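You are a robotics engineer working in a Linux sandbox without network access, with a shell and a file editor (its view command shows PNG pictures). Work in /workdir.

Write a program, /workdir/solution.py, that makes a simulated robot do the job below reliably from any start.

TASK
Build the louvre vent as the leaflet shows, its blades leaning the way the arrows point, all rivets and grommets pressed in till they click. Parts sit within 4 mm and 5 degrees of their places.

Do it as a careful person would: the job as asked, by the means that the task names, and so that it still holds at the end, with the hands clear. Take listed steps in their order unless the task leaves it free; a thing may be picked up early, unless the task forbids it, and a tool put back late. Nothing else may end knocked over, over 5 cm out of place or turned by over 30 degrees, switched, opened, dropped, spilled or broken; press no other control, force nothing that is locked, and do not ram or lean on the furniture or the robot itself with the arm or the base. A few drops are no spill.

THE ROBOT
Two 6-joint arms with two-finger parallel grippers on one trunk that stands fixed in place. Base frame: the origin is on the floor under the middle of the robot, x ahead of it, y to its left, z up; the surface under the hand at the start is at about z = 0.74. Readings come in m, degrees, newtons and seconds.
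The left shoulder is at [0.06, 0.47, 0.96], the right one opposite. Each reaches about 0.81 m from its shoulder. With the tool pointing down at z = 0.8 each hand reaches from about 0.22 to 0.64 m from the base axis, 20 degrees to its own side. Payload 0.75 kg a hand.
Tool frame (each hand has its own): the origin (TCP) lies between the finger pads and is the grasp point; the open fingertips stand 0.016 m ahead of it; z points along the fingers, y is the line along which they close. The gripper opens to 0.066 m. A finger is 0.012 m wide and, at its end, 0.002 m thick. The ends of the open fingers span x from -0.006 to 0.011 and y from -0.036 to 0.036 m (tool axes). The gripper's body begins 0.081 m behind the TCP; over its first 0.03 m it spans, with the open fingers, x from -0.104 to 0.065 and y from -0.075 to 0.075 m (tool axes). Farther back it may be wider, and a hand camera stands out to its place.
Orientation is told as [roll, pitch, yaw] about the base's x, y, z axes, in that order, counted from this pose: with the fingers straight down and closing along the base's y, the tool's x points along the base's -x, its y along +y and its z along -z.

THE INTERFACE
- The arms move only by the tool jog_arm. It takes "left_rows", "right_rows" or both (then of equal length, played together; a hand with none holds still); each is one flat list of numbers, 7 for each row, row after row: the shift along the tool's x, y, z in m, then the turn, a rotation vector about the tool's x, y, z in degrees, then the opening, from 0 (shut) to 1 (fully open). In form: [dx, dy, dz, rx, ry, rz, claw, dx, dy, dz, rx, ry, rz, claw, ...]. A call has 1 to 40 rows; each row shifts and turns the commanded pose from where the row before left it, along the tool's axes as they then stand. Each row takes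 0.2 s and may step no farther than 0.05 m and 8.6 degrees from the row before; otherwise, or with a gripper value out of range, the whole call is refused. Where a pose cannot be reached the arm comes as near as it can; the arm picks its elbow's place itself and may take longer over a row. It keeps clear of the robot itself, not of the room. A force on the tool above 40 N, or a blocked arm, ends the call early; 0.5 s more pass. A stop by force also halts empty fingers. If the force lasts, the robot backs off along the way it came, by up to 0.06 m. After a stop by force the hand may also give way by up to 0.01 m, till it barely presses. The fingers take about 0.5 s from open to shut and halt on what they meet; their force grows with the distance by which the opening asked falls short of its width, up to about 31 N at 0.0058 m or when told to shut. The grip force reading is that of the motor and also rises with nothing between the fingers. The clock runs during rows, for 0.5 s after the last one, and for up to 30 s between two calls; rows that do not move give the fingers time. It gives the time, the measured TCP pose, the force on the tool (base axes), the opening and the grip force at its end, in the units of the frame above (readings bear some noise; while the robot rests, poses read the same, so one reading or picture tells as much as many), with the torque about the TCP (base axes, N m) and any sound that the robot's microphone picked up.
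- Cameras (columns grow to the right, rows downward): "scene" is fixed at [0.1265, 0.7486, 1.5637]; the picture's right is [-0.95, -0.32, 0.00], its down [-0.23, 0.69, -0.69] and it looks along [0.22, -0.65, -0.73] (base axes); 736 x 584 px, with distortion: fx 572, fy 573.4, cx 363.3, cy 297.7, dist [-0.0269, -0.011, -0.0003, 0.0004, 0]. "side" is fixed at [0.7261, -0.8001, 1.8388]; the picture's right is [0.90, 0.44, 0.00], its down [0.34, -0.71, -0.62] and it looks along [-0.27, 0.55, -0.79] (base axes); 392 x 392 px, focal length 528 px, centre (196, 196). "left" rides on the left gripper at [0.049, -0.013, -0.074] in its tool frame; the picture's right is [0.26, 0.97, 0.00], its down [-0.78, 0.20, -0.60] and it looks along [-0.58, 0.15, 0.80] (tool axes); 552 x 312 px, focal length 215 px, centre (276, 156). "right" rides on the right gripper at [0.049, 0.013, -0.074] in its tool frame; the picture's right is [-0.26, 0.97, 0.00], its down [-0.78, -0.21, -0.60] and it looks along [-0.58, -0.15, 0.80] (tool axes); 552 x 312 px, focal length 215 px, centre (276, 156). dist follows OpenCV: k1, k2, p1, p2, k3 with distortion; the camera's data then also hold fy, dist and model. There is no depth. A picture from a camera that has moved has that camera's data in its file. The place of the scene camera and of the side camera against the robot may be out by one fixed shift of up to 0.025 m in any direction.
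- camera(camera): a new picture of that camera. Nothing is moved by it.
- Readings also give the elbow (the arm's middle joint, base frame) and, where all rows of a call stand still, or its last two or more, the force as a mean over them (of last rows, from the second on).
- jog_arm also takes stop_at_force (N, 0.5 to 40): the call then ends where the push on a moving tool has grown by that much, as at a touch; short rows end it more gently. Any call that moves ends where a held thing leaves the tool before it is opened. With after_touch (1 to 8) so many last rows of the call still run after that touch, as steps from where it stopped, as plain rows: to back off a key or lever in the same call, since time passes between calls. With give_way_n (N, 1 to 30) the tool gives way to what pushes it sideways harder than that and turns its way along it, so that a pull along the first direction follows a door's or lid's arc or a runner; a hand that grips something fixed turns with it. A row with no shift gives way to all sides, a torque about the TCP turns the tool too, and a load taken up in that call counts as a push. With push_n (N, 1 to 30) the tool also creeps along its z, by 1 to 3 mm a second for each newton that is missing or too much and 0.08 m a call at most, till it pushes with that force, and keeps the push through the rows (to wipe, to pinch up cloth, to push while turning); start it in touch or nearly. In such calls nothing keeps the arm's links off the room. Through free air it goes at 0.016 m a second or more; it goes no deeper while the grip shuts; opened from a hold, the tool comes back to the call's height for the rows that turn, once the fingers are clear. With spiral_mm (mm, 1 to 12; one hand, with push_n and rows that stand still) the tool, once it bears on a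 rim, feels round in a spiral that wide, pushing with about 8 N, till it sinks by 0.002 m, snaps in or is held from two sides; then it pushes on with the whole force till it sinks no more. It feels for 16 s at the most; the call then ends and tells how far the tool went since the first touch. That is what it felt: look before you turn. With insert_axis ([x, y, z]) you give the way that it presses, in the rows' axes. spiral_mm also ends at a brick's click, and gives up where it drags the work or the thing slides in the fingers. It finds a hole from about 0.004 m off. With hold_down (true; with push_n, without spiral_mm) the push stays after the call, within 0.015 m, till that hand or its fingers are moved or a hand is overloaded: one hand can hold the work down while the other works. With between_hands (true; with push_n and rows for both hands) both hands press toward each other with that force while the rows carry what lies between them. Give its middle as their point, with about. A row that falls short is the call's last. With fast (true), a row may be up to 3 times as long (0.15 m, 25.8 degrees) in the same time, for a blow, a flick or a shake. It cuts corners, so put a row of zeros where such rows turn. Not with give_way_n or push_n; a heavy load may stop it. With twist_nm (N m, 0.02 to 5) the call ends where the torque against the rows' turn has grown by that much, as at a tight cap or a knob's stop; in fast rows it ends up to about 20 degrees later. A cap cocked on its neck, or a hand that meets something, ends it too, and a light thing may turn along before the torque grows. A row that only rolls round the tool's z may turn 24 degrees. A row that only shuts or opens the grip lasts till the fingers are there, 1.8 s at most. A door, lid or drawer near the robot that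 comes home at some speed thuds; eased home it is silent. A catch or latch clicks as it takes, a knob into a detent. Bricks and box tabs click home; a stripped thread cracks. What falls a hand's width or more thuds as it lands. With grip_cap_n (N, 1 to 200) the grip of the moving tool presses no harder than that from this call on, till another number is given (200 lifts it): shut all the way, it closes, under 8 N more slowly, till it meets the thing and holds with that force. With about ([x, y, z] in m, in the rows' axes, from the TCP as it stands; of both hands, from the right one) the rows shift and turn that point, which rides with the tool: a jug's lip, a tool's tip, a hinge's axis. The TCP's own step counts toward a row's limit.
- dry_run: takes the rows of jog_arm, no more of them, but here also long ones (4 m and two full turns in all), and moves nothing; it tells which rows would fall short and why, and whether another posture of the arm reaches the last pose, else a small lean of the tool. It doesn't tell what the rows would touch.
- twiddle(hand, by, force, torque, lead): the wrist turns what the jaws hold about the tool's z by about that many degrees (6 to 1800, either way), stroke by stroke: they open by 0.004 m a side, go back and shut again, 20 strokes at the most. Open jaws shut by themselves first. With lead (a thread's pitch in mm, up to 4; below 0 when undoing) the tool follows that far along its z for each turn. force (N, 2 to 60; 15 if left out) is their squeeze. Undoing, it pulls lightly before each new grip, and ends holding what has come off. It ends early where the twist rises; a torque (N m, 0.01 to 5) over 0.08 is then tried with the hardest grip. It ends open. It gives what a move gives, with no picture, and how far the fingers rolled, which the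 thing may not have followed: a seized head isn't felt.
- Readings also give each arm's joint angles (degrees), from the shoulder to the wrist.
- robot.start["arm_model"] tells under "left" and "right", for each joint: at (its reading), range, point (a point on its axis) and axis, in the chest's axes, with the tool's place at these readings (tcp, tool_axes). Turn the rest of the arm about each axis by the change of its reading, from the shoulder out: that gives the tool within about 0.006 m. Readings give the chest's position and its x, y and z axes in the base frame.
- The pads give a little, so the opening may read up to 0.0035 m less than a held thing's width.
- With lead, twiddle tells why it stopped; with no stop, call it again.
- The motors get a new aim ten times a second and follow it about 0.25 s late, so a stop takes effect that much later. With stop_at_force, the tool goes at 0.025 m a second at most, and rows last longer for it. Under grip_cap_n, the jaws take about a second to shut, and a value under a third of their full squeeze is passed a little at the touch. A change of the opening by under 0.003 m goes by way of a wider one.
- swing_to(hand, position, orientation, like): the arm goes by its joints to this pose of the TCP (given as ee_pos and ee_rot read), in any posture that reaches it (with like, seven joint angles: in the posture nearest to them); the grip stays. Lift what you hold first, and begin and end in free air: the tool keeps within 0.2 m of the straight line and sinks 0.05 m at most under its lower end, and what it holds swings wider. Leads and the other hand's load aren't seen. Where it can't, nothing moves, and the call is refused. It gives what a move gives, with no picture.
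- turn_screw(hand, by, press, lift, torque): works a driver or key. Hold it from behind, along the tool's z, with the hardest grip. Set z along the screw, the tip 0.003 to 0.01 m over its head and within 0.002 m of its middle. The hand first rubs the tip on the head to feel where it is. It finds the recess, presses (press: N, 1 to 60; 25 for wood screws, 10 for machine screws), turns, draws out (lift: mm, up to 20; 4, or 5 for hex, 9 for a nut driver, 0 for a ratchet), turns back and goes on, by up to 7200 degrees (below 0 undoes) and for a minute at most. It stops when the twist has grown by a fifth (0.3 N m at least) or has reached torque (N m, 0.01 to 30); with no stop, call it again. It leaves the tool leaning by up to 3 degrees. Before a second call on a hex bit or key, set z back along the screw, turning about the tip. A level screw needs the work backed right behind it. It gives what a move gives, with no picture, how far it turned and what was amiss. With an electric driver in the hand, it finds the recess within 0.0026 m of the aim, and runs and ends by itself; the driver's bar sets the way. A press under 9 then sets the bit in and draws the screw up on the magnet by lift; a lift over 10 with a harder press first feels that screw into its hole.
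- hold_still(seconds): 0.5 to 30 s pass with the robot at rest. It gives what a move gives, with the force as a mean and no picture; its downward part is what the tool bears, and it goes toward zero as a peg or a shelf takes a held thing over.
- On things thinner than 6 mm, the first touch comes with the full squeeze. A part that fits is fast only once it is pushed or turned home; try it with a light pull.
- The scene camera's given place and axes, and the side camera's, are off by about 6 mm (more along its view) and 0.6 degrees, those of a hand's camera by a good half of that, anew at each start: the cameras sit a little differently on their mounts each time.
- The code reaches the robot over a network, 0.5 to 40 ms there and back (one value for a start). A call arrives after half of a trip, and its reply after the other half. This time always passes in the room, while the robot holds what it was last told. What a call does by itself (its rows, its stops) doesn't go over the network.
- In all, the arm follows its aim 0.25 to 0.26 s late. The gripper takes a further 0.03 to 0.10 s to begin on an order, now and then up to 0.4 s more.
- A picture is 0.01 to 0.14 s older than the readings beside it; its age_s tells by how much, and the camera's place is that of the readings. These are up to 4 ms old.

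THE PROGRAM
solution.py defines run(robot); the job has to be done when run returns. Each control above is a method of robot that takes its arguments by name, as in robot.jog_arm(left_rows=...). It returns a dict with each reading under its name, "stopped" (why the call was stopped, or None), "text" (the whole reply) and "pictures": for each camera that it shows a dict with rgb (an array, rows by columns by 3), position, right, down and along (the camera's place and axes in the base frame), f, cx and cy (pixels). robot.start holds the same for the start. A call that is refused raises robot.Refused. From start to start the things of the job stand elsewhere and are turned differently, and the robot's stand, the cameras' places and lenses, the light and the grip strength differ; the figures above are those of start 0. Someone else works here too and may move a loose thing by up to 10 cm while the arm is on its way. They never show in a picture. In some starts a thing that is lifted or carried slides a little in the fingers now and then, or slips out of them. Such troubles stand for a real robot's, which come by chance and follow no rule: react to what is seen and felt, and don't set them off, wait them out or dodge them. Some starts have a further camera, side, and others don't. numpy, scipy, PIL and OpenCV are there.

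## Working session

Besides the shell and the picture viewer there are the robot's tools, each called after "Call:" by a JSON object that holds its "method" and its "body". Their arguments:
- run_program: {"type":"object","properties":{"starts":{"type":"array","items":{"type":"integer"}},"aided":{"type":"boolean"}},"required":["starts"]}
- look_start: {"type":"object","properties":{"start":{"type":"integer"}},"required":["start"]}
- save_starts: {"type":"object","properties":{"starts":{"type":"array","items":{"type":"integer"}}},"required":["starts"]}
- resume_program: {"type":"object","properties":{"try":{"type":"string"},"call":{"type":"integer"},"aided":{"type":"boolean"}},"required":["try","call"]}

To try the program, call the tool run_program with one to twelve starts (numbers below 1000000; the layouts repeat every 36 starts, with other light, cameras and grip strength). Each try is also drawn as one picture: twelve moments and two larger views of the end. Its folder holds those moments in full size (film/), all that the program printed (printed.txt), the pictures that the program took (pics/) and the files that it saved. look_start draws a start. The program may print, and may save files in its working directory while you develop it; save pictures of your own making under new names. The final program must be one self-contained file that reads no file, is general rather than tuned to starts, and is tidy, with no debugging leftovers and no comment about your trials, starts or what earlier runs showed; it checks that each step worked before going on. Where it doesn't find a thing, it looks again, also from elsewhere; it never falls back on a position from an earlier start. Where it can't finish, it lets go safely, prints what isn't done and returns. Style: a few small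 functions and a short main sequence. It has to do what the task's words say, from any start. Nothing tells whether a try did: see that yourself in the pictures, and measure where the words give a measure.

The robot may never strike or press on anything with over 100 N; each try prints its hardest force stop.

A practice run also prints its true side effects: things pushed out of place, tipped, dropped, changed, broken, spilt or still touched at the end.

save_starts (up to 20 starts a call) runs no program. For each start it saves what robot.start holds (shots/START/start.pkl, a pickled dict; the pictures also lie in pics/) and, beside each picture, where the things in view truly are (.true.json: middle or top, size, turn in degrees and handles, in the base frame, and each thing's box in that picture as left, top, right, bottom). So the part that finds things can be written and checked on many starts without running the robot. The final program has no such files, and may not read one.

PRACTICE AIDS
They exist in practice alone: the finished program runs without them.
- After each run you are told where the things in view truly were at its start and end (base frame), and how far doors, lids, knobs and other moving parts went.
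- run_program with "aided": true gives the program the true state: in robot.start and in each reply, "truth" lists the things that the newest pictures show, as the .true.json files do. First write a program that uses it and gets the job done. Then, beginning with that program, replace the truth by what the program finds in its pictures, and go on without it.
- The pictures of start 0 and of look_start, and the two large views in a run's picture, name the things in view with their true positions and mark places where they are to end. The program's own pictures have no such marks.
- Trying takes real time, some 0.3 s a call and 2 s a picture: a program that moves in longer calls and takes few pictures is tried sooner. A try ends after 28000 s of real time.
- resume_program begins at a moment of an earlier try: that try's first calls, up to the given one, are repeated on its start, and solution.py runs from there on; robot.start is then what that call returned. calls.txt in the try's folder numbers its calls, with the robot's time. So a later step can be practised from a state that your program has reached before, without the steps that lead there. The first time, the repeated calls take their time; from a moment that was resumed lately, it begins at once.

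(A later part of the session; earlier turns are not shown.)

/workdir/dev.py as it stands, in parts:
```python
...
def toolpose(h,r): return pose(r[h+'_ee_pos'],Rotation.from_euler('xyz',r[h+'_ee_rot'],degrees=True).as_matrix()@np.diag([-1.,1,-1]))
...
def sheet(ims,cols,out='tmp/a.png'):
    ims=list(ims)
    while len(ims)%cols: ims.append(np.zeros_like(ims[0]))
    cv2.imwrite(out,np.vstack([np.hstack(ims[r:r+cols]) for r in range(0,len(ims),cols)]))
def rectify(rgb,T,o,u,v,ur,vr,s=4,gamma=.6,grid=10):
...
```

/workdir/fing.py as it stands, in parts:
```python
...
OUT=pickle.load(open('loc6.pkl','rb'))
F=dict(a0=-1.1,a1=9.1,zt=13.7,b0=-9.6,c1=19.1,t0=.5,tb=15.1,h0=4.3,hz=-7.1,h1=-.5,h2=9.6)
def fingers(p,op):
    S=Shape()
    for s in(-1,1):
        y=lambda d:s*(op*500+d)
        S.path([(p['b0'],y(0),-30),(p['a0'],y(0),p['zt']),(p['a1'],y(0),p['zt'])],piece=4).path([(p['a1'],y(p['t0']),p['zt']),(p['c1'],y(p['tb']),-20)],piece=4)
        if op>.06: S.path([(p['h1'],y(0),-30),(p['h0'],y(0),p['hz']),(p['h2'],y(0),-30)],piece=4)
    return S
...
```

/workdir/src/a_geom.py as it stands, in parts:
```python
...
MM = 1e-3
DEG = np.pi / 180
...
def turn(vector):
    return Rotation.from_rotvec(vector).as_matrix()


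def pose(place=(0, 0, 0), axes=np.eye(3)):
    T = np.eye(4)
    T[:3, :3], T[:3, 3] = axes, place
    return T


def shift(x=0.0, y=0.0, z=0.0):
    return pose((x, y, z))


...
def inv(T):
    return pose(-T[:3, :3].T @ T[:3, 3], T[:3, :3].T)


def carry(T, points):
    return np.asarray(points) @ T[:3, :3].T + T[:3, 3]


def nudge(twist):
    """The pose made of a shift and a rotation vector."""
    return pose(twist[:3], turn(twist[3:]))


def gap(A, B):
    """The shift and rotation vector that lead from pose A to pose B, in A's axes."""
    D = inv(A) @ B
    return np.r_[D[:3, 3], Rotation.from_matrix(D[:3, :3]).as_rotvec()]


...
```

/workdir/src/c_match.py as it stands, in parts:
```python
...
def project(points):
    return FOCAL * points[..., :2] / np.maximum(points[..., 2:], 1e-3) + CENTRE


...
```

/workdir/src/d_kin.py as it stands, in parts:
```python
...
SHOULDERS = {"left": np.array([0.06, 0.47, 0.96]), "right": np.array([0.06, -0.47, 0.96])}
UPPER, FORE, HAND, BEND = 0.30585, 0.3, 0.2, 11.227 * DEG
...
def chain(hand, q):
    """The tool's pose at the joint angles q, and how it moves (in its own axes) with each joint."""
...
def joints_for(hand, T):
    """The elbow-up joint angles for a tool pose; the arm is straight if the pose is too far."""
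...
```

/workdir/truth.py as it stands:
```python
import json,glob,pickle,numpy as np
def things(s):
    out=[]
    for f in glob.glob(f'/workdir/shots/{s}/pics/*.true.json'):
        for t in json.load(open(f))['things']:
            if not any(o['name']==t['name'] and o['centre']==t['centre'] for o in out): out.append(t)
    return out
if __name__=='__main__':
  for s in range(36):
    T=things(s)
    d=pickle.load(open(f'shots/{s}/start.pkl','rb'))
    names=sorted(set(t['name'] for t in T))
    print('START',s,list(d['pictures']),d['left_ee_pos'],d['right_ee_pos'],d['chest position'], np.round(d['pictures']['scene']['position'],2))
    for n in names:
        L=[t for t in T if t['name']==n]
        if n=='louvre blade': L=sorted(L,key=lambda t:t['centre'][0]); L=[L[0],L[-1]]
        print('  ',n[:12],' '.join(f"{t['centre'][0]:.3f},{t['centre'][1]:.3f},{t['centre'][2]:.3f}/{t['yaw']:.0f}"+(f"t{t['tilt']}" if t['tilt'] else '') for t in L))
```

View /workdir/tmp/a.png

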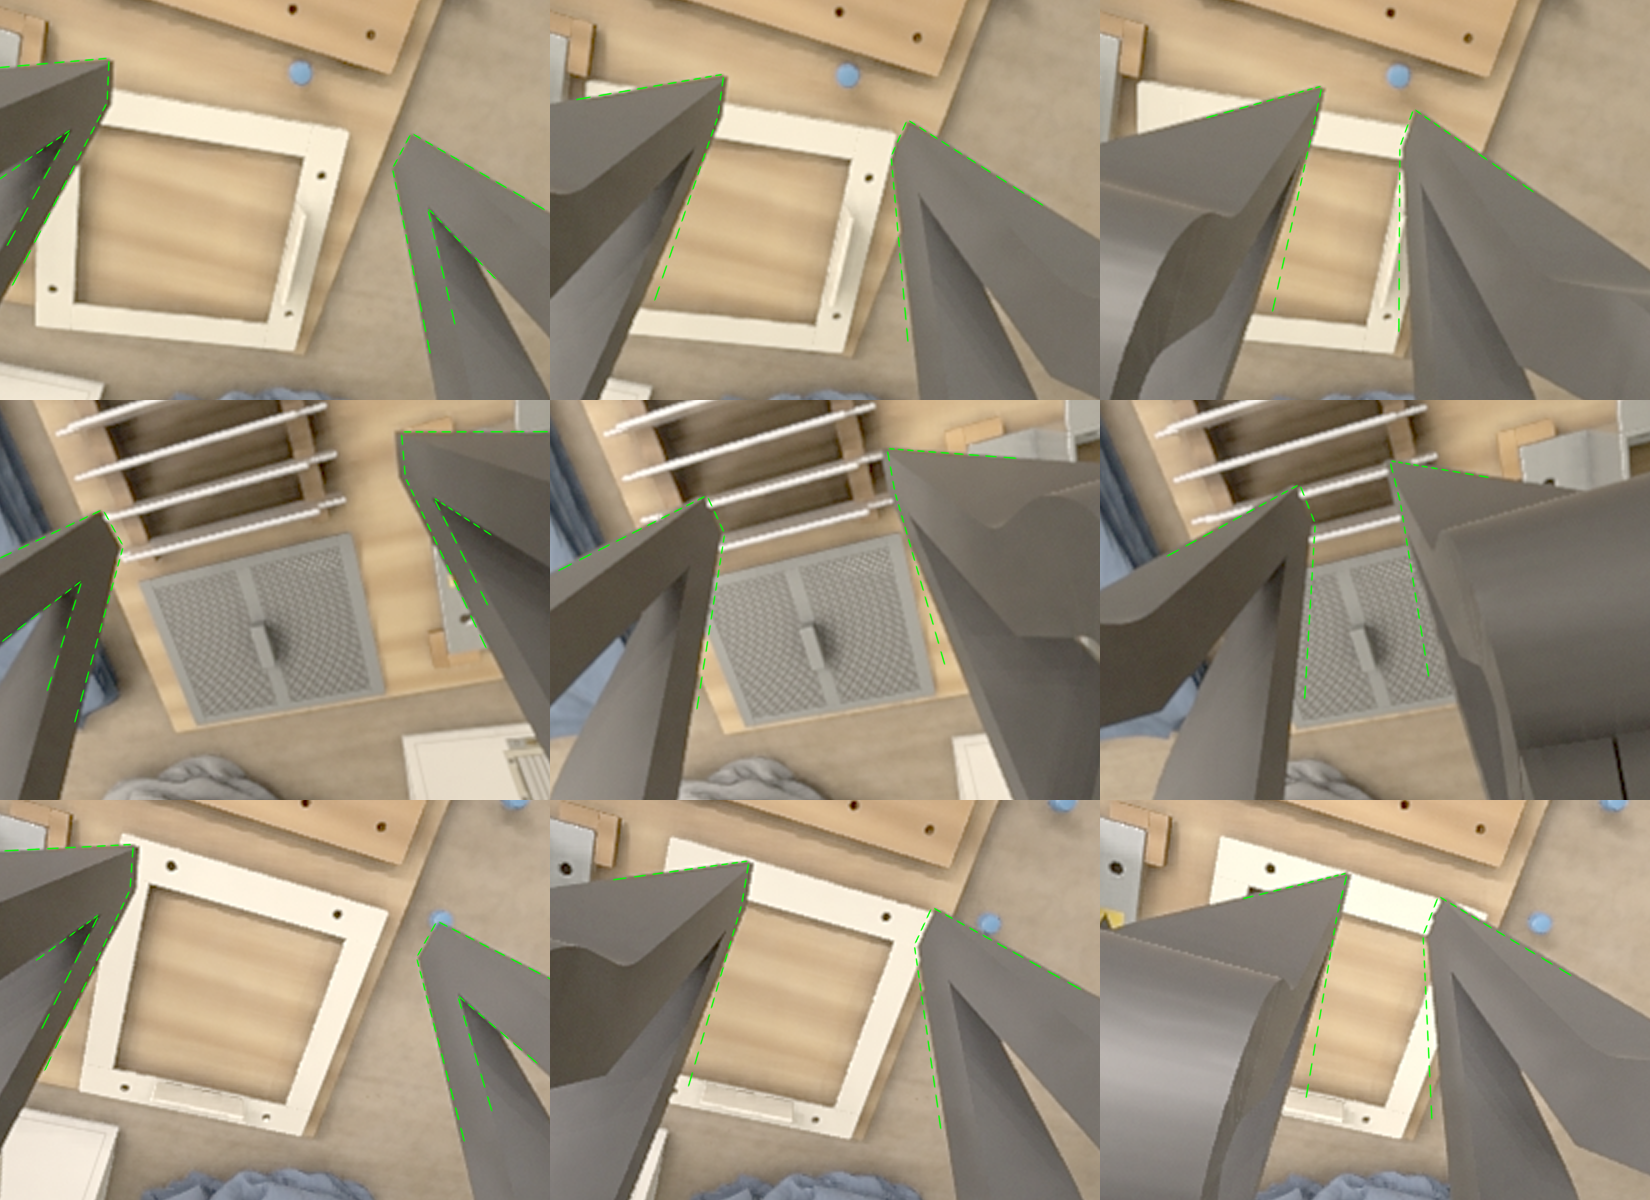

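```bash
cd /workdir && export OMP_NUM_THREADS=1 OPENBLAS_NUM_THREADS=1 && cat > t8.py <<'E'
from dev import *
exec(open('src/d_kin.py').read())
OUT=pickle.load(open('loc6.pkl','rb'))
for s in OUT:
  for h in('left','right'):
    M=[inv(toolpose(h,o[2]))@o[3] for o in OUT[s] if o[1]==h]
    E=np.array([np.r_[m[:3,3]*1e3,Rotation.from_matrix(m[:3,:3]).as_rotvec()/DEG] for m in M]);print(E.mean(0),E.std(0))
    E=np.array([joints_for(h,toolpose(h,o[2]))/DEG-np.delete(o[2][h+'_joint angles'],2) for o in OUT[s] if o[1]==h]);print('   ',E.mean(0),E.std(0))
c=pickle.load(open('runs/006_start7/log.pkl','rb'))[2][9][3];print({k:v for k,v in c.items() if k!='rgb'})
E
python3 t8.py
sed -i "s/F=dict(a0=-1.1,/F=dict(yt=0.01,yb=2.1,a0=-1.1,/; s/y=lambda d:s\*(op\*500+d)/y=lambda d,z=13.7:s*(op*500+d+p['yt']+p['yb']*(13.7-z)\/43.7)/; s/(p\['b0'\],y(0),-30)/(p['b0'],y(0,-30),-30)/; s/y(0),-30)/y(0,-30),-30)/g; s/y(0),p\['hz'\]/y(0,-7),p['hz']/" fing.py; python3 fing.py | tail -9
```

```text
[ 48.61 -12.87 -73.56 -31.24 -23.97  72.41] [0.18 0.21 0.17 0.04 0.08 0.05]
    [-0.02 -0.03  0.    0.04  0.01  0.03] [0.04 0.04 0.07 0.09 0.07 0.08]
[ 48.56  12.99 -74.18 -25.63 -33.39 100.72] [0.18 0.15 0.15 0.08 0.06 0.03]
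    [-0.   -0.03  0.01  0.02 -0.01  0.03] [0.03 0.05 0.05 0.09 0.06 0.1 ]
[ 48.67 -12.84 -73.43 -31.17 -24.01  72.39] [0.16 0.18 0.13 0.05 0.04 0.03]
    [-0.01 -0.02 -0.    0.05  0.    0.02] [0.03 0.03 0.04 0.06 0.05 0.07]
[ 48.52  12.79 -74.28 -25.67 -33.4  100.76] [0.32 0.2  0.12 0.07 0.08 0.05]
    [-0.01 -0.01 -0.   -0.01  0.03  0.05] [0.04 0.04 0.07 0.07 0.07 0.07]
[ 48.58 -12.89 -73.62 -31.16 -23.95  72.41] [0.14 0.17 0.12 0.04 0.05 0.03]
    [-0.01 -0.03  0.01  0.05  0.03 -0.01] [0.03 0.05 0.06 0.05 0.07 0.05]
[ 48.6   12.82 -74.15 -25.7  -33.35 100.77] [0.18 0.24 0.12 0.04 0.06 0.05]
    [-0.01 -0.02 -0.02  0.01  0.02  0.04] [0.04 0.04 0.08 0.07 0.07 0.09]
[ 48.65 -12.88 -73.46 -31.16 -23.97  72.42] [0.17 0.21 0.16 0.03 0.03 0.03]
    [ 0.01 -0.02 -0.    0.    0.03  0.03] [0.04 0.04 0.07 0.08 0.06 0.08]
[ 48.63  12.71 -74.2  -25.69 -33.36 100.79] [0.21 0.19 0.13 0.04 0.03 0.03]
    [-0.01 -0.02 -0.02  0.01  0.02  0.05] [0.04 0.03 0.05 0.07 0.07 0.09]
{'position': array([ 0.45, -0.19,  0.99]), 'right': array([0.07, 0.96, 0.27]), 'down': array([ 0.75, -0.23,  0.63]), 'along': array([ 0.66,  0.16, -0.73]), 'f': 215.3, 'cx': 276.0, 'cy': 156.0, 'age_s': 0.048}
{'yt': 0.04, 'yb': 4.49, 'a0': -1.16, 'a1': 8.57, 'zt': 15.05, 'b0': -17.38, 'c1': 15.8, 't0': 1.91, 'tb': 16.9, 'h0': 1.96, 'hz': -2.11, 'h1': -7.67, 'h2': 8.03}
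[[-0.11 -0.13 -2.01 -0.   -0.01  0.14  0.76 -0.   -0.   -0.1   0.04 -0.06  0.02  0.76  0.11  0.09  0.28]
 [ 0.37 -0.2  -0.52  0.01 -0.01 -0.21  0.76  0.04 -0.   -0.08 -0.12  0.02 -0.06  0.76  0.1   0.09  0.29]
 [ 0.27  0.54 -0.41  0.    0.    0.02  0.77 -0.02  0.02 -0.    0.09 -0.13  0.06  0.77  0.1   0.09  0.28]
 [ 0.03 -0.29  0.43  0.    0.    0.02  0.76  0.06 -0.02  0.05  0.02  0.23 -0.    0.76  0.11  0.1   0.29]
 [-1.02  0.18  1.95  0.01  0.01  0.08  0.74 -0.13 -0.    0.49  0.01  0.08 -0.05  0.75  0.13  0.1   0.34]
 [-0.18 -0.72 -0.08 -0.01 -0.    0.09  0.75 -0.06 -0.09  0.04  0.04 -0.17 -0.09  0.75  0.11  0.1   0.3 ]
 [ 0.46 -1.16  0.91  0.01  0.01  0.33  0.75 -0.02 -0.09  0.05 -0.28 -0.04 -0.2   0.75  0.12  0.1   0.33]
 [ 0.35 -0.16 -0.75  0.01 -0.01 -0.1   0.77  0.05 -0.01 -0.22 -0.3  -0.13 -0.17  0.77  0.12  0.1   0.31]]
```

```bash
cd /workdir && export OMP_NUM_THREADS=1 OPENBLAS_NUM_THREADS=1 && cat > t6.py <<'E'
from dev import *
exec(open('src/d_kin.py').read())
OUT=pickle.load(open('loc6.pkl','rb'))
def chain2(hand,q,links):
    side = 1 if hand == "right" else -1
    T=pose(SHOULDERS[hand])
    for axis, angle, length,l in zip((side * Z, Y, Y, side * Z, Y, side * Z), q + [0, BEND, -BEND, 0, 0, 0], (0, UPPER, FORE, 0, HAND, 0),links):
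        T = T @nudge(l)@ pose(axes=turn(axis * angle)) @ shift(z=length)
    return T
for s in OUT:
  for h in('left','right'):
    D=[]
    for tag,hh,r,C,Ct,cov,ql,qc in OUT[s]:
        if hh!=h: continue
        Tt=toolpose(h,r);q=joints_for(h,Tt);T,J=chain(h,q);up=T[:3,:3].T@Z
        g=-(J[:3].T@up+J[3:].T@np.cross([-.01,0,-.11],up))
        D.append((q,g,inv(Tt)@C,Ct,qc))
    out=[]
    for mode in('none','gain','flex','base','links'):
        n=dict(none=0,gain=6,flex=6,base=6,links=36)[mode]
        def res(x,raw=False):
            R=[];e=x[12:]
            for q,g,M,Ct,qc in D:
                qq=q+x[:6];L=np.zeros((6,6))
                if mode=='gain': qq=qq+e*q*.02
                if mode=='flex': qq=qq+e*g*[0,.03,.05,.3,.3,.5]
                if mode=='base': L[0]=e*[.003,.003,.003,.005,.005,.005]
                if mode=='links': L=e.reshape(6,6)*[.002,.002,.002,.004,.004,.004]
                R.append(gap(chain2(h,qq,L)@M@nudge(x[6:12]),Ct))
            R=np.array(R)
            if raw: return R
            return np.r_[(R/([.4e-3]*3+[.002]*3)).ravel(),x[:6]/.04,x[6:9]/.003,x[9:12]/.006,e]
        x=least_squares(res,np.zeros(12+n),max_nfev=4).x;R=res(x,1)
        out.append(f'{mode} {R[:,:3].std()*1e3:.2f} {R[:,3:].std()/DEG:.2f}')
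        if mode in('base','gain'): out[-1]+=str(x[12:].round(1))
    print(s,h[0],' | '.join(out))
E
python3 t6.py
```

```text
7 l none 0.74 0.17 | gain 0.71 0.15[ 0.5 -0.3 -0.2  0.4  0.2 -0.1] | flex 0.75 0.16 | base 0.75 0.15[ 0.3 -0.  -0.1 -1.7 -0.2  0. ] | links 0.59 0.14
7 r none 0.73 0.17 | gain 0.67 0.17[-0.4  0.1  0.1 -0.1  0.1  0. ] | flex 0.69 0.17 | base 0.55 0.12[ 1.1 -0.1  0.3 -0.4  2.1  0. ] | links 0.50 0.12
15 l none 0.88 0.20 | gain 0.80 0.19[ 0.4 -0.4 -0.4  0.4  0.  -0. ] | flex 0.87 0.18 | base 0.74 0.18[-0.4 -1.  -0.3 -1.7  2.2  0. ] | links 0.66 0.17
15 r none 0.41 0.09 | gain 0.39 0.08[-0.   0.2  0.2 -0.   0.2 -0. ] | flex 0.40 0.08 | base 0.40 0.08[-0.  -0.4 -0.  -0.  -0.7 -0. ] | links 0.35 0.08
18 l none 1.55 0.35 | gain 1.27 0.37[ 1.3 -0.4 -0.5 -0.  -0.4 -0.1] | flex 1.53 0.35 | base 1.33 0.34[-1.3 -0.9 -1.6 -0.9 -1.2 -0.1] | links 1.16 0.33
18 r none 0.65 0.15 | gain 0.51 0.15[-0.5  0.1  0.2 -0.1  0.1 -0. ] | flex 0.60 0.15 | base 0.42 0.11[ 1.4 -0.2  0.3 -0.4  1.6  0. ] | links 0.37 0.11
21 l none 0.96 0.17 | gain 0.73 0.19[ 0.8 -0.  -0.3 -0.1 -0.2 -0. ] | flex 0.94 0.17 | base 0.68 0.16[-1.5 -1.  -0.1 -0.6 -0.3  0.1] | links 0.61 0.15
21 r none 0.60 0.15 | gain 0.59 0.14[-0.1  0.1  0.2  0.1  0.3  0. ] | flex 0.60 0.15 | base 0.52 0.14[ 0.1  0.8 -0.1 -0.2 -0.4  0. ] | links 0.43 0.13
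```

```bash
cd /workdir && export OMP_NUM_THREADS=1 OPENBLAS_NUM_THREADS=1 && cat > t6.py <<'E'
from dev import *
exec(open('src/d_kin.py').read())
OUT=pickle.load(open('loc6.pkl','rb'))
for s,h,m in((18,'left',[-1.6,-1,-1.2,0,-.1,-.1]),(21,'left',[-2.1,1.9,-2,-.3,.2,.3])):
    for tag,hh,r,C,Ct,cov,ql,qc in OUT[s]:
        if hh!=h: continue
        Tt=toolpose(h,r);q=joints_for(h,Tt);M=inv(Tt)@C@nudge(np.r_[np.array(m[:3])*MM,np.array(m[3:])*DEG])
        qt=joints_for(h,Ct@inv(M));print(tag[:4],r['t'],(q/DEG).round(),((qt-q)/DEG),np.sqrt(np.diag(cov))[:3]*1e3,round(ql,2))
E
python3 t6.py
```

```text
fing 3.9 [28. 25. 72.  7. 99. 29.] [ 1.83 -1.41  2.94 -4.87 -3.83  1.14] [2.05 0.85 0.58] 0.68
view 12.7 [ 31.  57.  31.  -3.  90. -35.] [ 2.04 -1.19  2.79 -5.22 -3.21  1.38] [0.97 0.43 0.53] 0.71
back 21.8 [ 31.  57.  30.  -3.  91. -35.] [ 2.1  -1.32  3.05 -5.25 -3.38  1.4 ] [0.95 0.42 0.52] 0.71
view 25.3 [  41.   26.   83.   -3.   70. -121.] [ 2.07  0.34  0.05 -4.69 -1.54  1.44] [0.39 0.49 0.25] 0.69
view 27.9 [ 26.  39.  65.  15.  59. -85.] [ 2.14 -0.65  1.56 -5.44 -2.47  1.54] [0.74 0.33 0.49] 0.69
view 32.1 [27. 35. 79. 22. 53. 38.] [ 1.67  0.05  0.14 -4.46 -0.92  0.22] [1.   1.62 0.78] 0.67
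back 40.6 [26. 33. 79. 22. 53. 39.] [ 1.48  0.09 -0.01 -4.17 -0.8   0.16] [1.36 1.87 1.07] 0.7
view 44.0 [ 26.  23.  93.  37.  55. 126.] [ 2.39 -0.06  0.57 -5.54 -2.15  2.22] [0.48 0.67 0.25] 0.7
view 49.9 [ 53.  10. 112. -26.  45.   8.] [ 2.82 -0.1   0.89 -6.3  -2.06  2.94] [0.6  0.48 0.32] 0.63
view 51.5 [ 35.  17. 103.  10.  34. -53.] [ 2.42 -0.48  1.36 -5.88 -2.69  2.16] [0.67 0.44 0.35] 0.68
back 60.1 [ 35.  17. 102.  10.  34. -54.] [ 2.45 -0.47  1.41 -5.95 -2.93  2.35] [0.74 0.47 0.34] 0.68
view 62.3 [  30.   23.   92.   17.   41. -103.] [ 2.28 -0.32  0.98 -5.49 -2.3   1.88] [0.57 0.31 0.27] 0.69
view 67.3 [  34.   42.   60.  -10.   66. -136.] [ 2.7  -0.68  1.49 -6.56 -1.94  3.04] [0.41 0.44 0.16] 0.7
view 71.3 [  36.   28.   84.    2.   59. -116.] [ 2.26 -0.02  0.41 -5.3  -1.72  1.82] [0.33 0.27 0.22] 0.69
back 79.9 [  36.   25.   86.    2.   58. -116.] [ 2.16 -0.02  0.41 -5.22 -1.73  1.77] [0.31 0.32 0.22] 0.69
view 82.7 [ 47.  25.  93. -38.  51. -17.] [ 2.35 -0.32  0.96 -5.63 -1.96  1.97] [0.83 0.35 0.33] 0.68
view 86.2 [ 31.  18. 104.  28.  32.   1.] [ 2.64 -0.46  1.45 -5.97 -3.28  2.29] [0.28 0.56 0.41] 0.68
fing 3.6 [28. 22. 72.  7. 99. 29.] [-0.64 -0.42  1.22  2.09 -1.84 -1.55] [0.88 0.91 0.47] 0.69
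view 12.3 [ 43.  15. 108.   8.  50.  57.] [ 0.11 -0.59  1.28  1.   -2.22 -0.19] [0.37 0.39 0.21] 0.65
back 20.8 [ 43.  13. 109.   8.  51.  57.] [-0.32 -0.38  1.03  1.71 -1.89 -0.99] [0.38 0.45 0.22] 0.65
view 24.6 [ 29.  48.  47.   5.  77. -68.] [-0.57 -1.05  2.26  1.75 -2.44 -1.33] [0.82 0.32 0.46] 0.69
view 26.5 [ 34.  48.  44.  -4.  89. -32.] [-0.88  0.17  0.17  2.2  -1.08 -1.85] [0.84 0.44 0.44] 0.7
view 29.4 [ 50.   7. 112. -18.  42.  10.] [-0.6  -0.33  0.67  2.18 -1.44 -1.43] [0.52 0.44 0.23] 0.66
back 37.9 [ 51.   5. 112. -19.  42.  10.] [-0.45 -0.45  0.76  1.86 -1.32 -1.13] [0.53 0.49 0.26] 0.65
view 39.9 [ 51.  14. 105. -19.  53. -30.] [-0.04 -0.14  0.58  1.35 -1.23 -0.52] [0.39 0.31 0.31] 0.66
view 42.8 [ 56.  10. 110. -33.  51.  53.] [-0.28 -0.47  1.09  1.6  -1.52 -0.66] [0.85 0.51 0.3 ] 0.69
view 46.0 [ 42.  13. 109.  10.  48.  31.] [-0.33 -0.22  0.79  1.6  -1.69 -0.96] [0.3  0.3  0.15] 0.65
back 54.8 [ 42.  13. 109.  10.  48.  31.] [-0.32 -0.24  0.81  1.6  -1.72 -0.91] [0.3  0.3  0.14] 0.65
view 57.2 [ 36.   7. 111.  22.  39. -40.] [-0.62 -0.45  1.02  2.18 -1.81 -1.43] [0.59 0.55 0.35] 0.65
view 60.5 [  40.   24.   81.   -3.   73. -101.] [-0.38 -0.46  1.17  1.81 -1.85 -0.99] [0.45 0.36 0.28] 0.68
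view 64.7 [  45.    8.  106.   -2.   51. -101.] [-0.29 -0.34  0.8   1.76 -1.58 -0.88] [0.33 0.41 0.35] 0.68
back 73.6 [  46.    6.  107.   -3.   51. -101.] [-0.27 -0.35  0.88  1.75 -1.68 -0.83] [0.36 0.45 0.37] 0.68
view 76.4 [ 38.  28.  87. -13.  47. -76.] [-0.4  -0.34  1.04  1.51 -1.76 -0.75] [0.41 0.24 0.25] 0.7
view 79.1 [  31.   24.   86.   19.   62. -159.] [-0.47 -0.62  1.36  1.98 -2.03 -1.27] [0.3  0.53 0.53] 0.68
```

```bash
cd /workdir && export OMP_NUM_THREADS=1 OPENBLAS_NUM_THREADS=1
python3 - <<'E'
import pickle
Hc,LOG,PIC=pickle.load(open('runs/006_start7/log.pkl','rb'))
seen=set()
for t in LOG[0][2]['truth']:
    if t['name'] not in seen: print(t);seen.add(t['name'])
from truth import things
import numpy as np
for s in range(36):
    T=things(s);sc=[t for t in T if t['name']=='insect screen']
    if not sc: print(s,'?');continue
    o=np.array(sc[0]['centre'])-[.042,-.285,.009]
    f=[t for t in T if t['name']=='face frame']
    print(s,(o[:2]*1e3).round(),'F',[((np.array(t['centre'])-o)*1e3).round().astype(int).tolist()+[round(t['yaw'])] for t in f],'R',[((np.array(t['centre'])-o)*1e3).round().astype(int).tolist() for t in T if t['name']=='push rivet'])
E
```

```text
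{'name': 'insect screen', 'centre': [0.567, -0.315, 0.761], 'size': [0.181, 0.153, 0.018], 'yaw': -90.0, 'tilt': 0, 'foot_top_z': [0.752, 0.77]}
{'name': 'slotted blade comb', 'centre': [0.37, -0.03, 0.775], 'size': [0.011, 0.162, 0.047], 'yaw': 0.0, 'tilt': 0, 'foot_top_z': [0.752, 0.799]}
{'name': 'louvre blade', 'centre': [0.305, -0.315, 0.775], 'size': [0.181, 0.003, 0.047], 'yaw': -90.0, 'tilt': 0, 'foot_top_z': [0.752, 0.799]}
{'name': 'face frame', 'centre': [0.55, 0.239, 0.77], 'size': [0.196, 0.212, 0.036], 'yaw': 6.0, 'tilt': 0, 'foot_top_z': [0.752, 0.788]}
{'name': 'push rivet', 'centre': [0.412, 0.287, 0.763], 'size': [0.015, 0.015, 0.022], 'yaw': 17.0, 'tilt': 0, 'foot_top_z': [0.752, 0.774]}
{'name': 'rubber grommet', 'centre': [0.32, 0.325, 0.768], 'size': [0.018, 0.018, 0.016], 'yaw': -90.0, 'tilt': 0, 'foot_top_z': [0.76, 0.776]}
0 [525.  20.] F [[2, 366, 18, -109]] R [[-253, 277, -1], [-119, 171, 11], [12, 199, 11]]
1 [575.  70.] F [[8, 250, 18, 91]] R [[-49, 390, 11], [-204, 139, 11], [-254, 178, -1]]
2 [525.  70.] F [[53, 361, 16, -180]] R [[-96, 346, 11], [-93, 435, -1], [-71, 289, 11]]
3 [525.  70.] F [[10, 285, 18, -90]] R [[-227, 128, 11], [-218, 388, 11], [-112, 288, 7]]
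4 [525.  70.] F [[6, 313, 18, 89]] R [[-191, 437, -1], [-129, 124, 11], [-236, 414, -1]]
5 [575. -30.] F [[10, 285, 18, -90]] R [[-251, 374, -1], [-161, 140, 11], [-238, 191, 11]]
6 [625. -30.] F [[14, 360, 18, 8]] R [[-110, 179, 11], [-238, 54, 11], [-225, 416, -1]]
7 [525. -30.] F [[25, 269, 18, 6]] R [[-113, 317, 11], [-236, 311, 11], [-205, 413, -1]]
8 [ 575. -130.] F [[10, 285, 18, -90]] R [[-186, 404, -1], [-128, 443, -1], [-122, 381, 11]]
9 [525. -30.] F [[-17, 378, 18, -86]] R [[-200, 444, -1], [-255, 438, -1], [-221, 114, 11]]
10 [525. -30.] F [[-5, 350, 18, 92]] R [[-249, 52, -1], [122, 194, 11], [-243, 165, 11]]
11 [525. -30.] F [[10, 285, 18, -90]] R [[-112, 246, 7], [-108, 414, -1], [-189, 454, -5]]
12 [575.  20.] F [[-1, 255, 18, 88]] R [[-188, 390, 11], [-187, 122, 11], [-240, 289, 11]]
13 [525. -30.] F [[26, 334, 17, -90]] R [[-27, 211, 11], [-82, 163, 11], [-171, 464, -5]]
14 [525. -30.] F [[-12, 373, 18, -4]] R [[-251, 313, -1], [-144, 445, -1], [-20, 188, 11]]
15 [525. -30.] F [[10, 285, 18, -90]] R [[-162, 145, 11], [-100, 428, -1], [-200, 147, 11]]
16 [575. -30.] F [[10, 285, 18, -90]] R [[-209, 155, 11], [-79, 411, -1], [-128, 131, 11]]
17 [575.  20.] F [[10, 285, 18, -90]] R [[-100, 412, -1], [-156, 396, 11], [-250, 240, -1]]
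18 [525. -30.] F [[10, 285, 18, -90]] R [[-122, 382, 11], [-243, 124, 11], [-172, 397, 11]]
19 [ 575. -130.] F [[5, 382, 18, 112]] R [[-215, 122, 11], [35, 209, 11], [72, 215, 11]]
20 [525. -30.] F [[3, 326, 18, 71]] R [[-243, 419, -1], [-244, 301, 11], [-7, 160, 11]]
21 [525. -30.] F [[10, 285, 18, -90]] R [[-256, 351, -1], [-121, 346, 11], [-76, 407, -1]]
22 [520.  89.] F [[13, 350, 18, 29]] R [[-232, 387, -1], [-59, 147, 11], [50, 177, 11]]
23 [575. -80.] F [[10, 285, 18, -90]] R [[-188, 118, 11], [-115, 436, -1], [-221, 406, -1]]
24 [525.  70.] F [[10, 285, 18, -90]] R [[-66, 416, -1], [-179, 390, 11], [-244, 160, 11]]
25 [525. -30.] F [[38, 367, 16, -93]] R [[-86, 227, 11], [-257, 326, -1], [-173, 448, -1]]
26 [625. -30.] F [[15, 303, 18, 11]] R [[-166, 497, -4], [-250, 65, -1], [-128, 437, -1]]
27 [525. -30.] F [[-1, 327, 18, -160]] R [[-235, 410, -1], [-179, 390, 11], [-249, 178, -1]]
28 [525. -30.] F [[9, 301, 18, 95]] R [[-215, 116, 11], [85, 166, 11], [-77, 164, 11]]
29 [575. -30.] F [[-5, 345, 18, -173]] R [[-244, 227, 11], [-243, 287, 11], [-127, 143, 11]]
30 [525. -30.] F [[5, 325, 18, 101]] R [[-212, 446, -5], [-162, 133, 11], [-252, 351, -1]]
31 [525. -30.] F [[10, 285, 18, -90]] R [[-213, 450, -1], [-205, 114, 11], [-241, 335, 11]]
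32 [575. -80.] F [[10, 285, 18, -90]] R [[55, 164, 11], [-121, 441, -1], [-42, 407, -1]]
33 [575.  20.] F [[23, 280, 18, -177]] R [[-218, 437, -1], [-188, 146, 11], [-157, 393, 11]]
34 [ 525. -130.] F [[11, 297, 18, -93]] R [[-223, 473, -5], [-108, 435, -1], [-206, 134, 11]]
35 [525.  20.] F [[23, 291, 18, -89]] R [[-244, 134, 11], [-147, 429, -1], [-252, 6, -1]]
```

```bash
cd /workdir && ls runs/006_start7/pics | head -8; cat runs/006_start7/calls.txt | head -12 | cut -c1-200; du -sh runs/006_start7; df -h . | tail -1; grep -o "sound[^\n]*" -r runs/005_start4/printed.txt | head -3; python3 - <<'E'
import pickle
L=pickle.load(open('/workdir/runs/005_start4/log.pkl','rb'))
s=set()
for h,r,c in L:
    for l in r['text'].split('\n'):
        k=l.split(':')[0]
        if k not in s: s.add(k);print(l)
E
tail -c 1500 runs/005_start4/printed.txt
```

```text
000_left.json
000_left.png
000_right.json
000_right.png
000_scene.json
000_scene.png
000_side.json
000_side.png
1 1.3 s swing_to
2 2.5 s swing_to
3 3.6 s jog_arm
4 3.6 s camera
5 3.7 s camera
6 5.0 s jog_arm
7 5.0 s camera
8 5.1 s camera
9 6.4 s jog_arm
10 6.5 s camera
11 6.5 s camera
12 7.8 s jog_arm
35M	runs/006_start7
/dev/vda        252G  1.8G   80G   3% /
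t: 2.1
left_ee_pos: [0.2869, 0.5572, 0.9325]
left_ee_rot: [-1.4, 20.7, -43.6]
left_wrist_force: [5.8, -0.3, -0.5]
left_wrist_torque: [-0.03, 0.16, 0.08]
left_opening: 0.0658
left_finger_force: 0.0
left_joint angles: [-8.4, -7.0, 0.0, 126.1, -15.9, 75.7, -45.9]
left_elbow: [0.0812, 0.4719, 1.2655]
right_ee_pos: [0.3874, -0.1563, 0.9834]
right_ee_rot: [-0.4, 0.7, 0.1]
right_wrist_force: [-1.2, -1.9, -0.9]
right_wrist_torque: [0.06, -0.14, 0.0]
right_opening: 0.0659
right_finger_force: 0.0
right_joint angles: [43.7, 20.0, 0.0, 77.4, 0.2, 83.4, 43.5]
right_elbow: [0.1764, -0.3593, 1.2221]
chest position: [0.0002, -0.0001, 0.96]
chest axes: [[1.0, 0.0001, 0.0], [-0.0001, 1.0, 0.0], [0.0, 0.0, 1.0]]
left_mean force: [-3.9, 2.47, -1.0]
right_mean force: [-0.89, -0.36, -0.68]
left joints allow a turn about the tool's z of: [210.0, -130.0]
right joints allow a turn about the tool's z of: [130.0, -220.0]
p [ 0.5425 -0.056   0.8741] F [ 6.3  6.1 -0.5] op 0.0657 0.0  
ax2 -1 t 64.0 err [ -4.1  -2.4 -25.2] [-1.7  2.1 -0. ] p [ 0.5419 -0.0564  0.8728] F [6.1 6.4 0.3] op 0.0657 0.1  
ax2 -1 t 64.8 err [ -3.7  -2.6 -24.3] [-1.6  2.  -0.2] p [ 0.5423 -0.0566  0.8717] F [ 6.6  5.1 -1. ] op 0.0657 0.1  
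far t 66.3 err [-164.2 -121.1  -13.9] [-0.8  0.9 -0.2] p [ 0.5858 -0.0211  0.8861] F [-3.1 -3.1  1.5] op 0.0657 0.2  ['right hand out of reach, approached as far as the arm can: row 3 (row 3: joint 2 at its end (1 is at the shoulder); short by 0.03 m and 0.0 degrees)']
 t 67.5 err [ -3.5  -4.2 -34.3] [-2.1  2.2 -0. ] p [ 0.5215 -0.0272  0.8257] F [ 9.5 10.3 -2.8] op 0.0657 0.1  
 t 70.5 err [-0.7 -1.3 -4.6] [-0.4  0.6 -0.1] p [ 0.5243 -0.0243  0.7904] F [1.57, 1.83, 1.74] op 0.033 0.1  
grip t 72.3 err [ 1.4 -5.6 -5.9] [-0.6  0.7 -1.2] p [ 0.5264 -0.0286  0.7891] F [-3.66, -4.86, 6.08] op 0.0026 33.3  
lift t 73.5 err [  0.5  -5.3 -13. ] [-0.6  1.  -1.4] p [ 0.5255 -0.0283  0.79  ] F [-6.57, -9.36, -1.22] op 0.0026 32.8  
lift t 74.6 err [ -0.5  -5.8 -21.3] [-0.8  1.3 -1.5] p [ 0.5245 -0.0288  0.7897] F [2.29, 0.29, -3.38] op 0.0026 32.3  
lift t 75.7 err [ -0.8  -7.3 -29.2] [-1.2  1.5 -1.4] p [ 0.5242 -0.0303  0.7898] F [6.17, 2.85, -7.11] op 0.0031 33.4  
lift t 76.9 err [ -2.4  -7.9 -36.9] [-1.5  1.9 -1.6] p [ 0.5226 -0.0309  0.7901] F [7.98, 5.3, -8.23] op 0.0031 32.5  
 t 81.8 err [ -4.8  -8.1 -39.1] [-2.6  2.4 -0.2] p [ 0.5202 -0.0311  0.8409] F [0.8, 0.4, -2.43] op 0.0328 0.0  
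```

```bash
cd /workdir && export OMP_NUM_THREADS=1 OPENBLAS_NUM_THREADS=1 && cat > t8.py <<'E'
from dev import *
OUT=pickle.load(open('loc6.pkl','rb'))
ims=[]
for s in(7,15):
  Hc,LOG,PIC=pickle.load(open(f'runs/006_start{s}/log.pkl','rb'))
  P=[p for p in PIC if not(p[0]=='finger' and p[2][p[1]+'_opening']<.06)]
  for p,o in zip(P,OUT[s]):
    T=inv(o[4])@pose(Hc);sg=1 if p[1]=='left' else -1
    c=carry(T,[0,sg*.12,.008]);px=project(c)
    if np.linalg.norm(c)<.24 and 30<px[0]<520 and 20<px[1]<110: ims.append(rectify(p[3]['rgb'],T,(0,0,8),(1,0,0),(0,sg,0),(-70,70),(95,145),s=5))
sheet(ims[:6],2)
E
python3 t8.py
```

```text
(no output)
```

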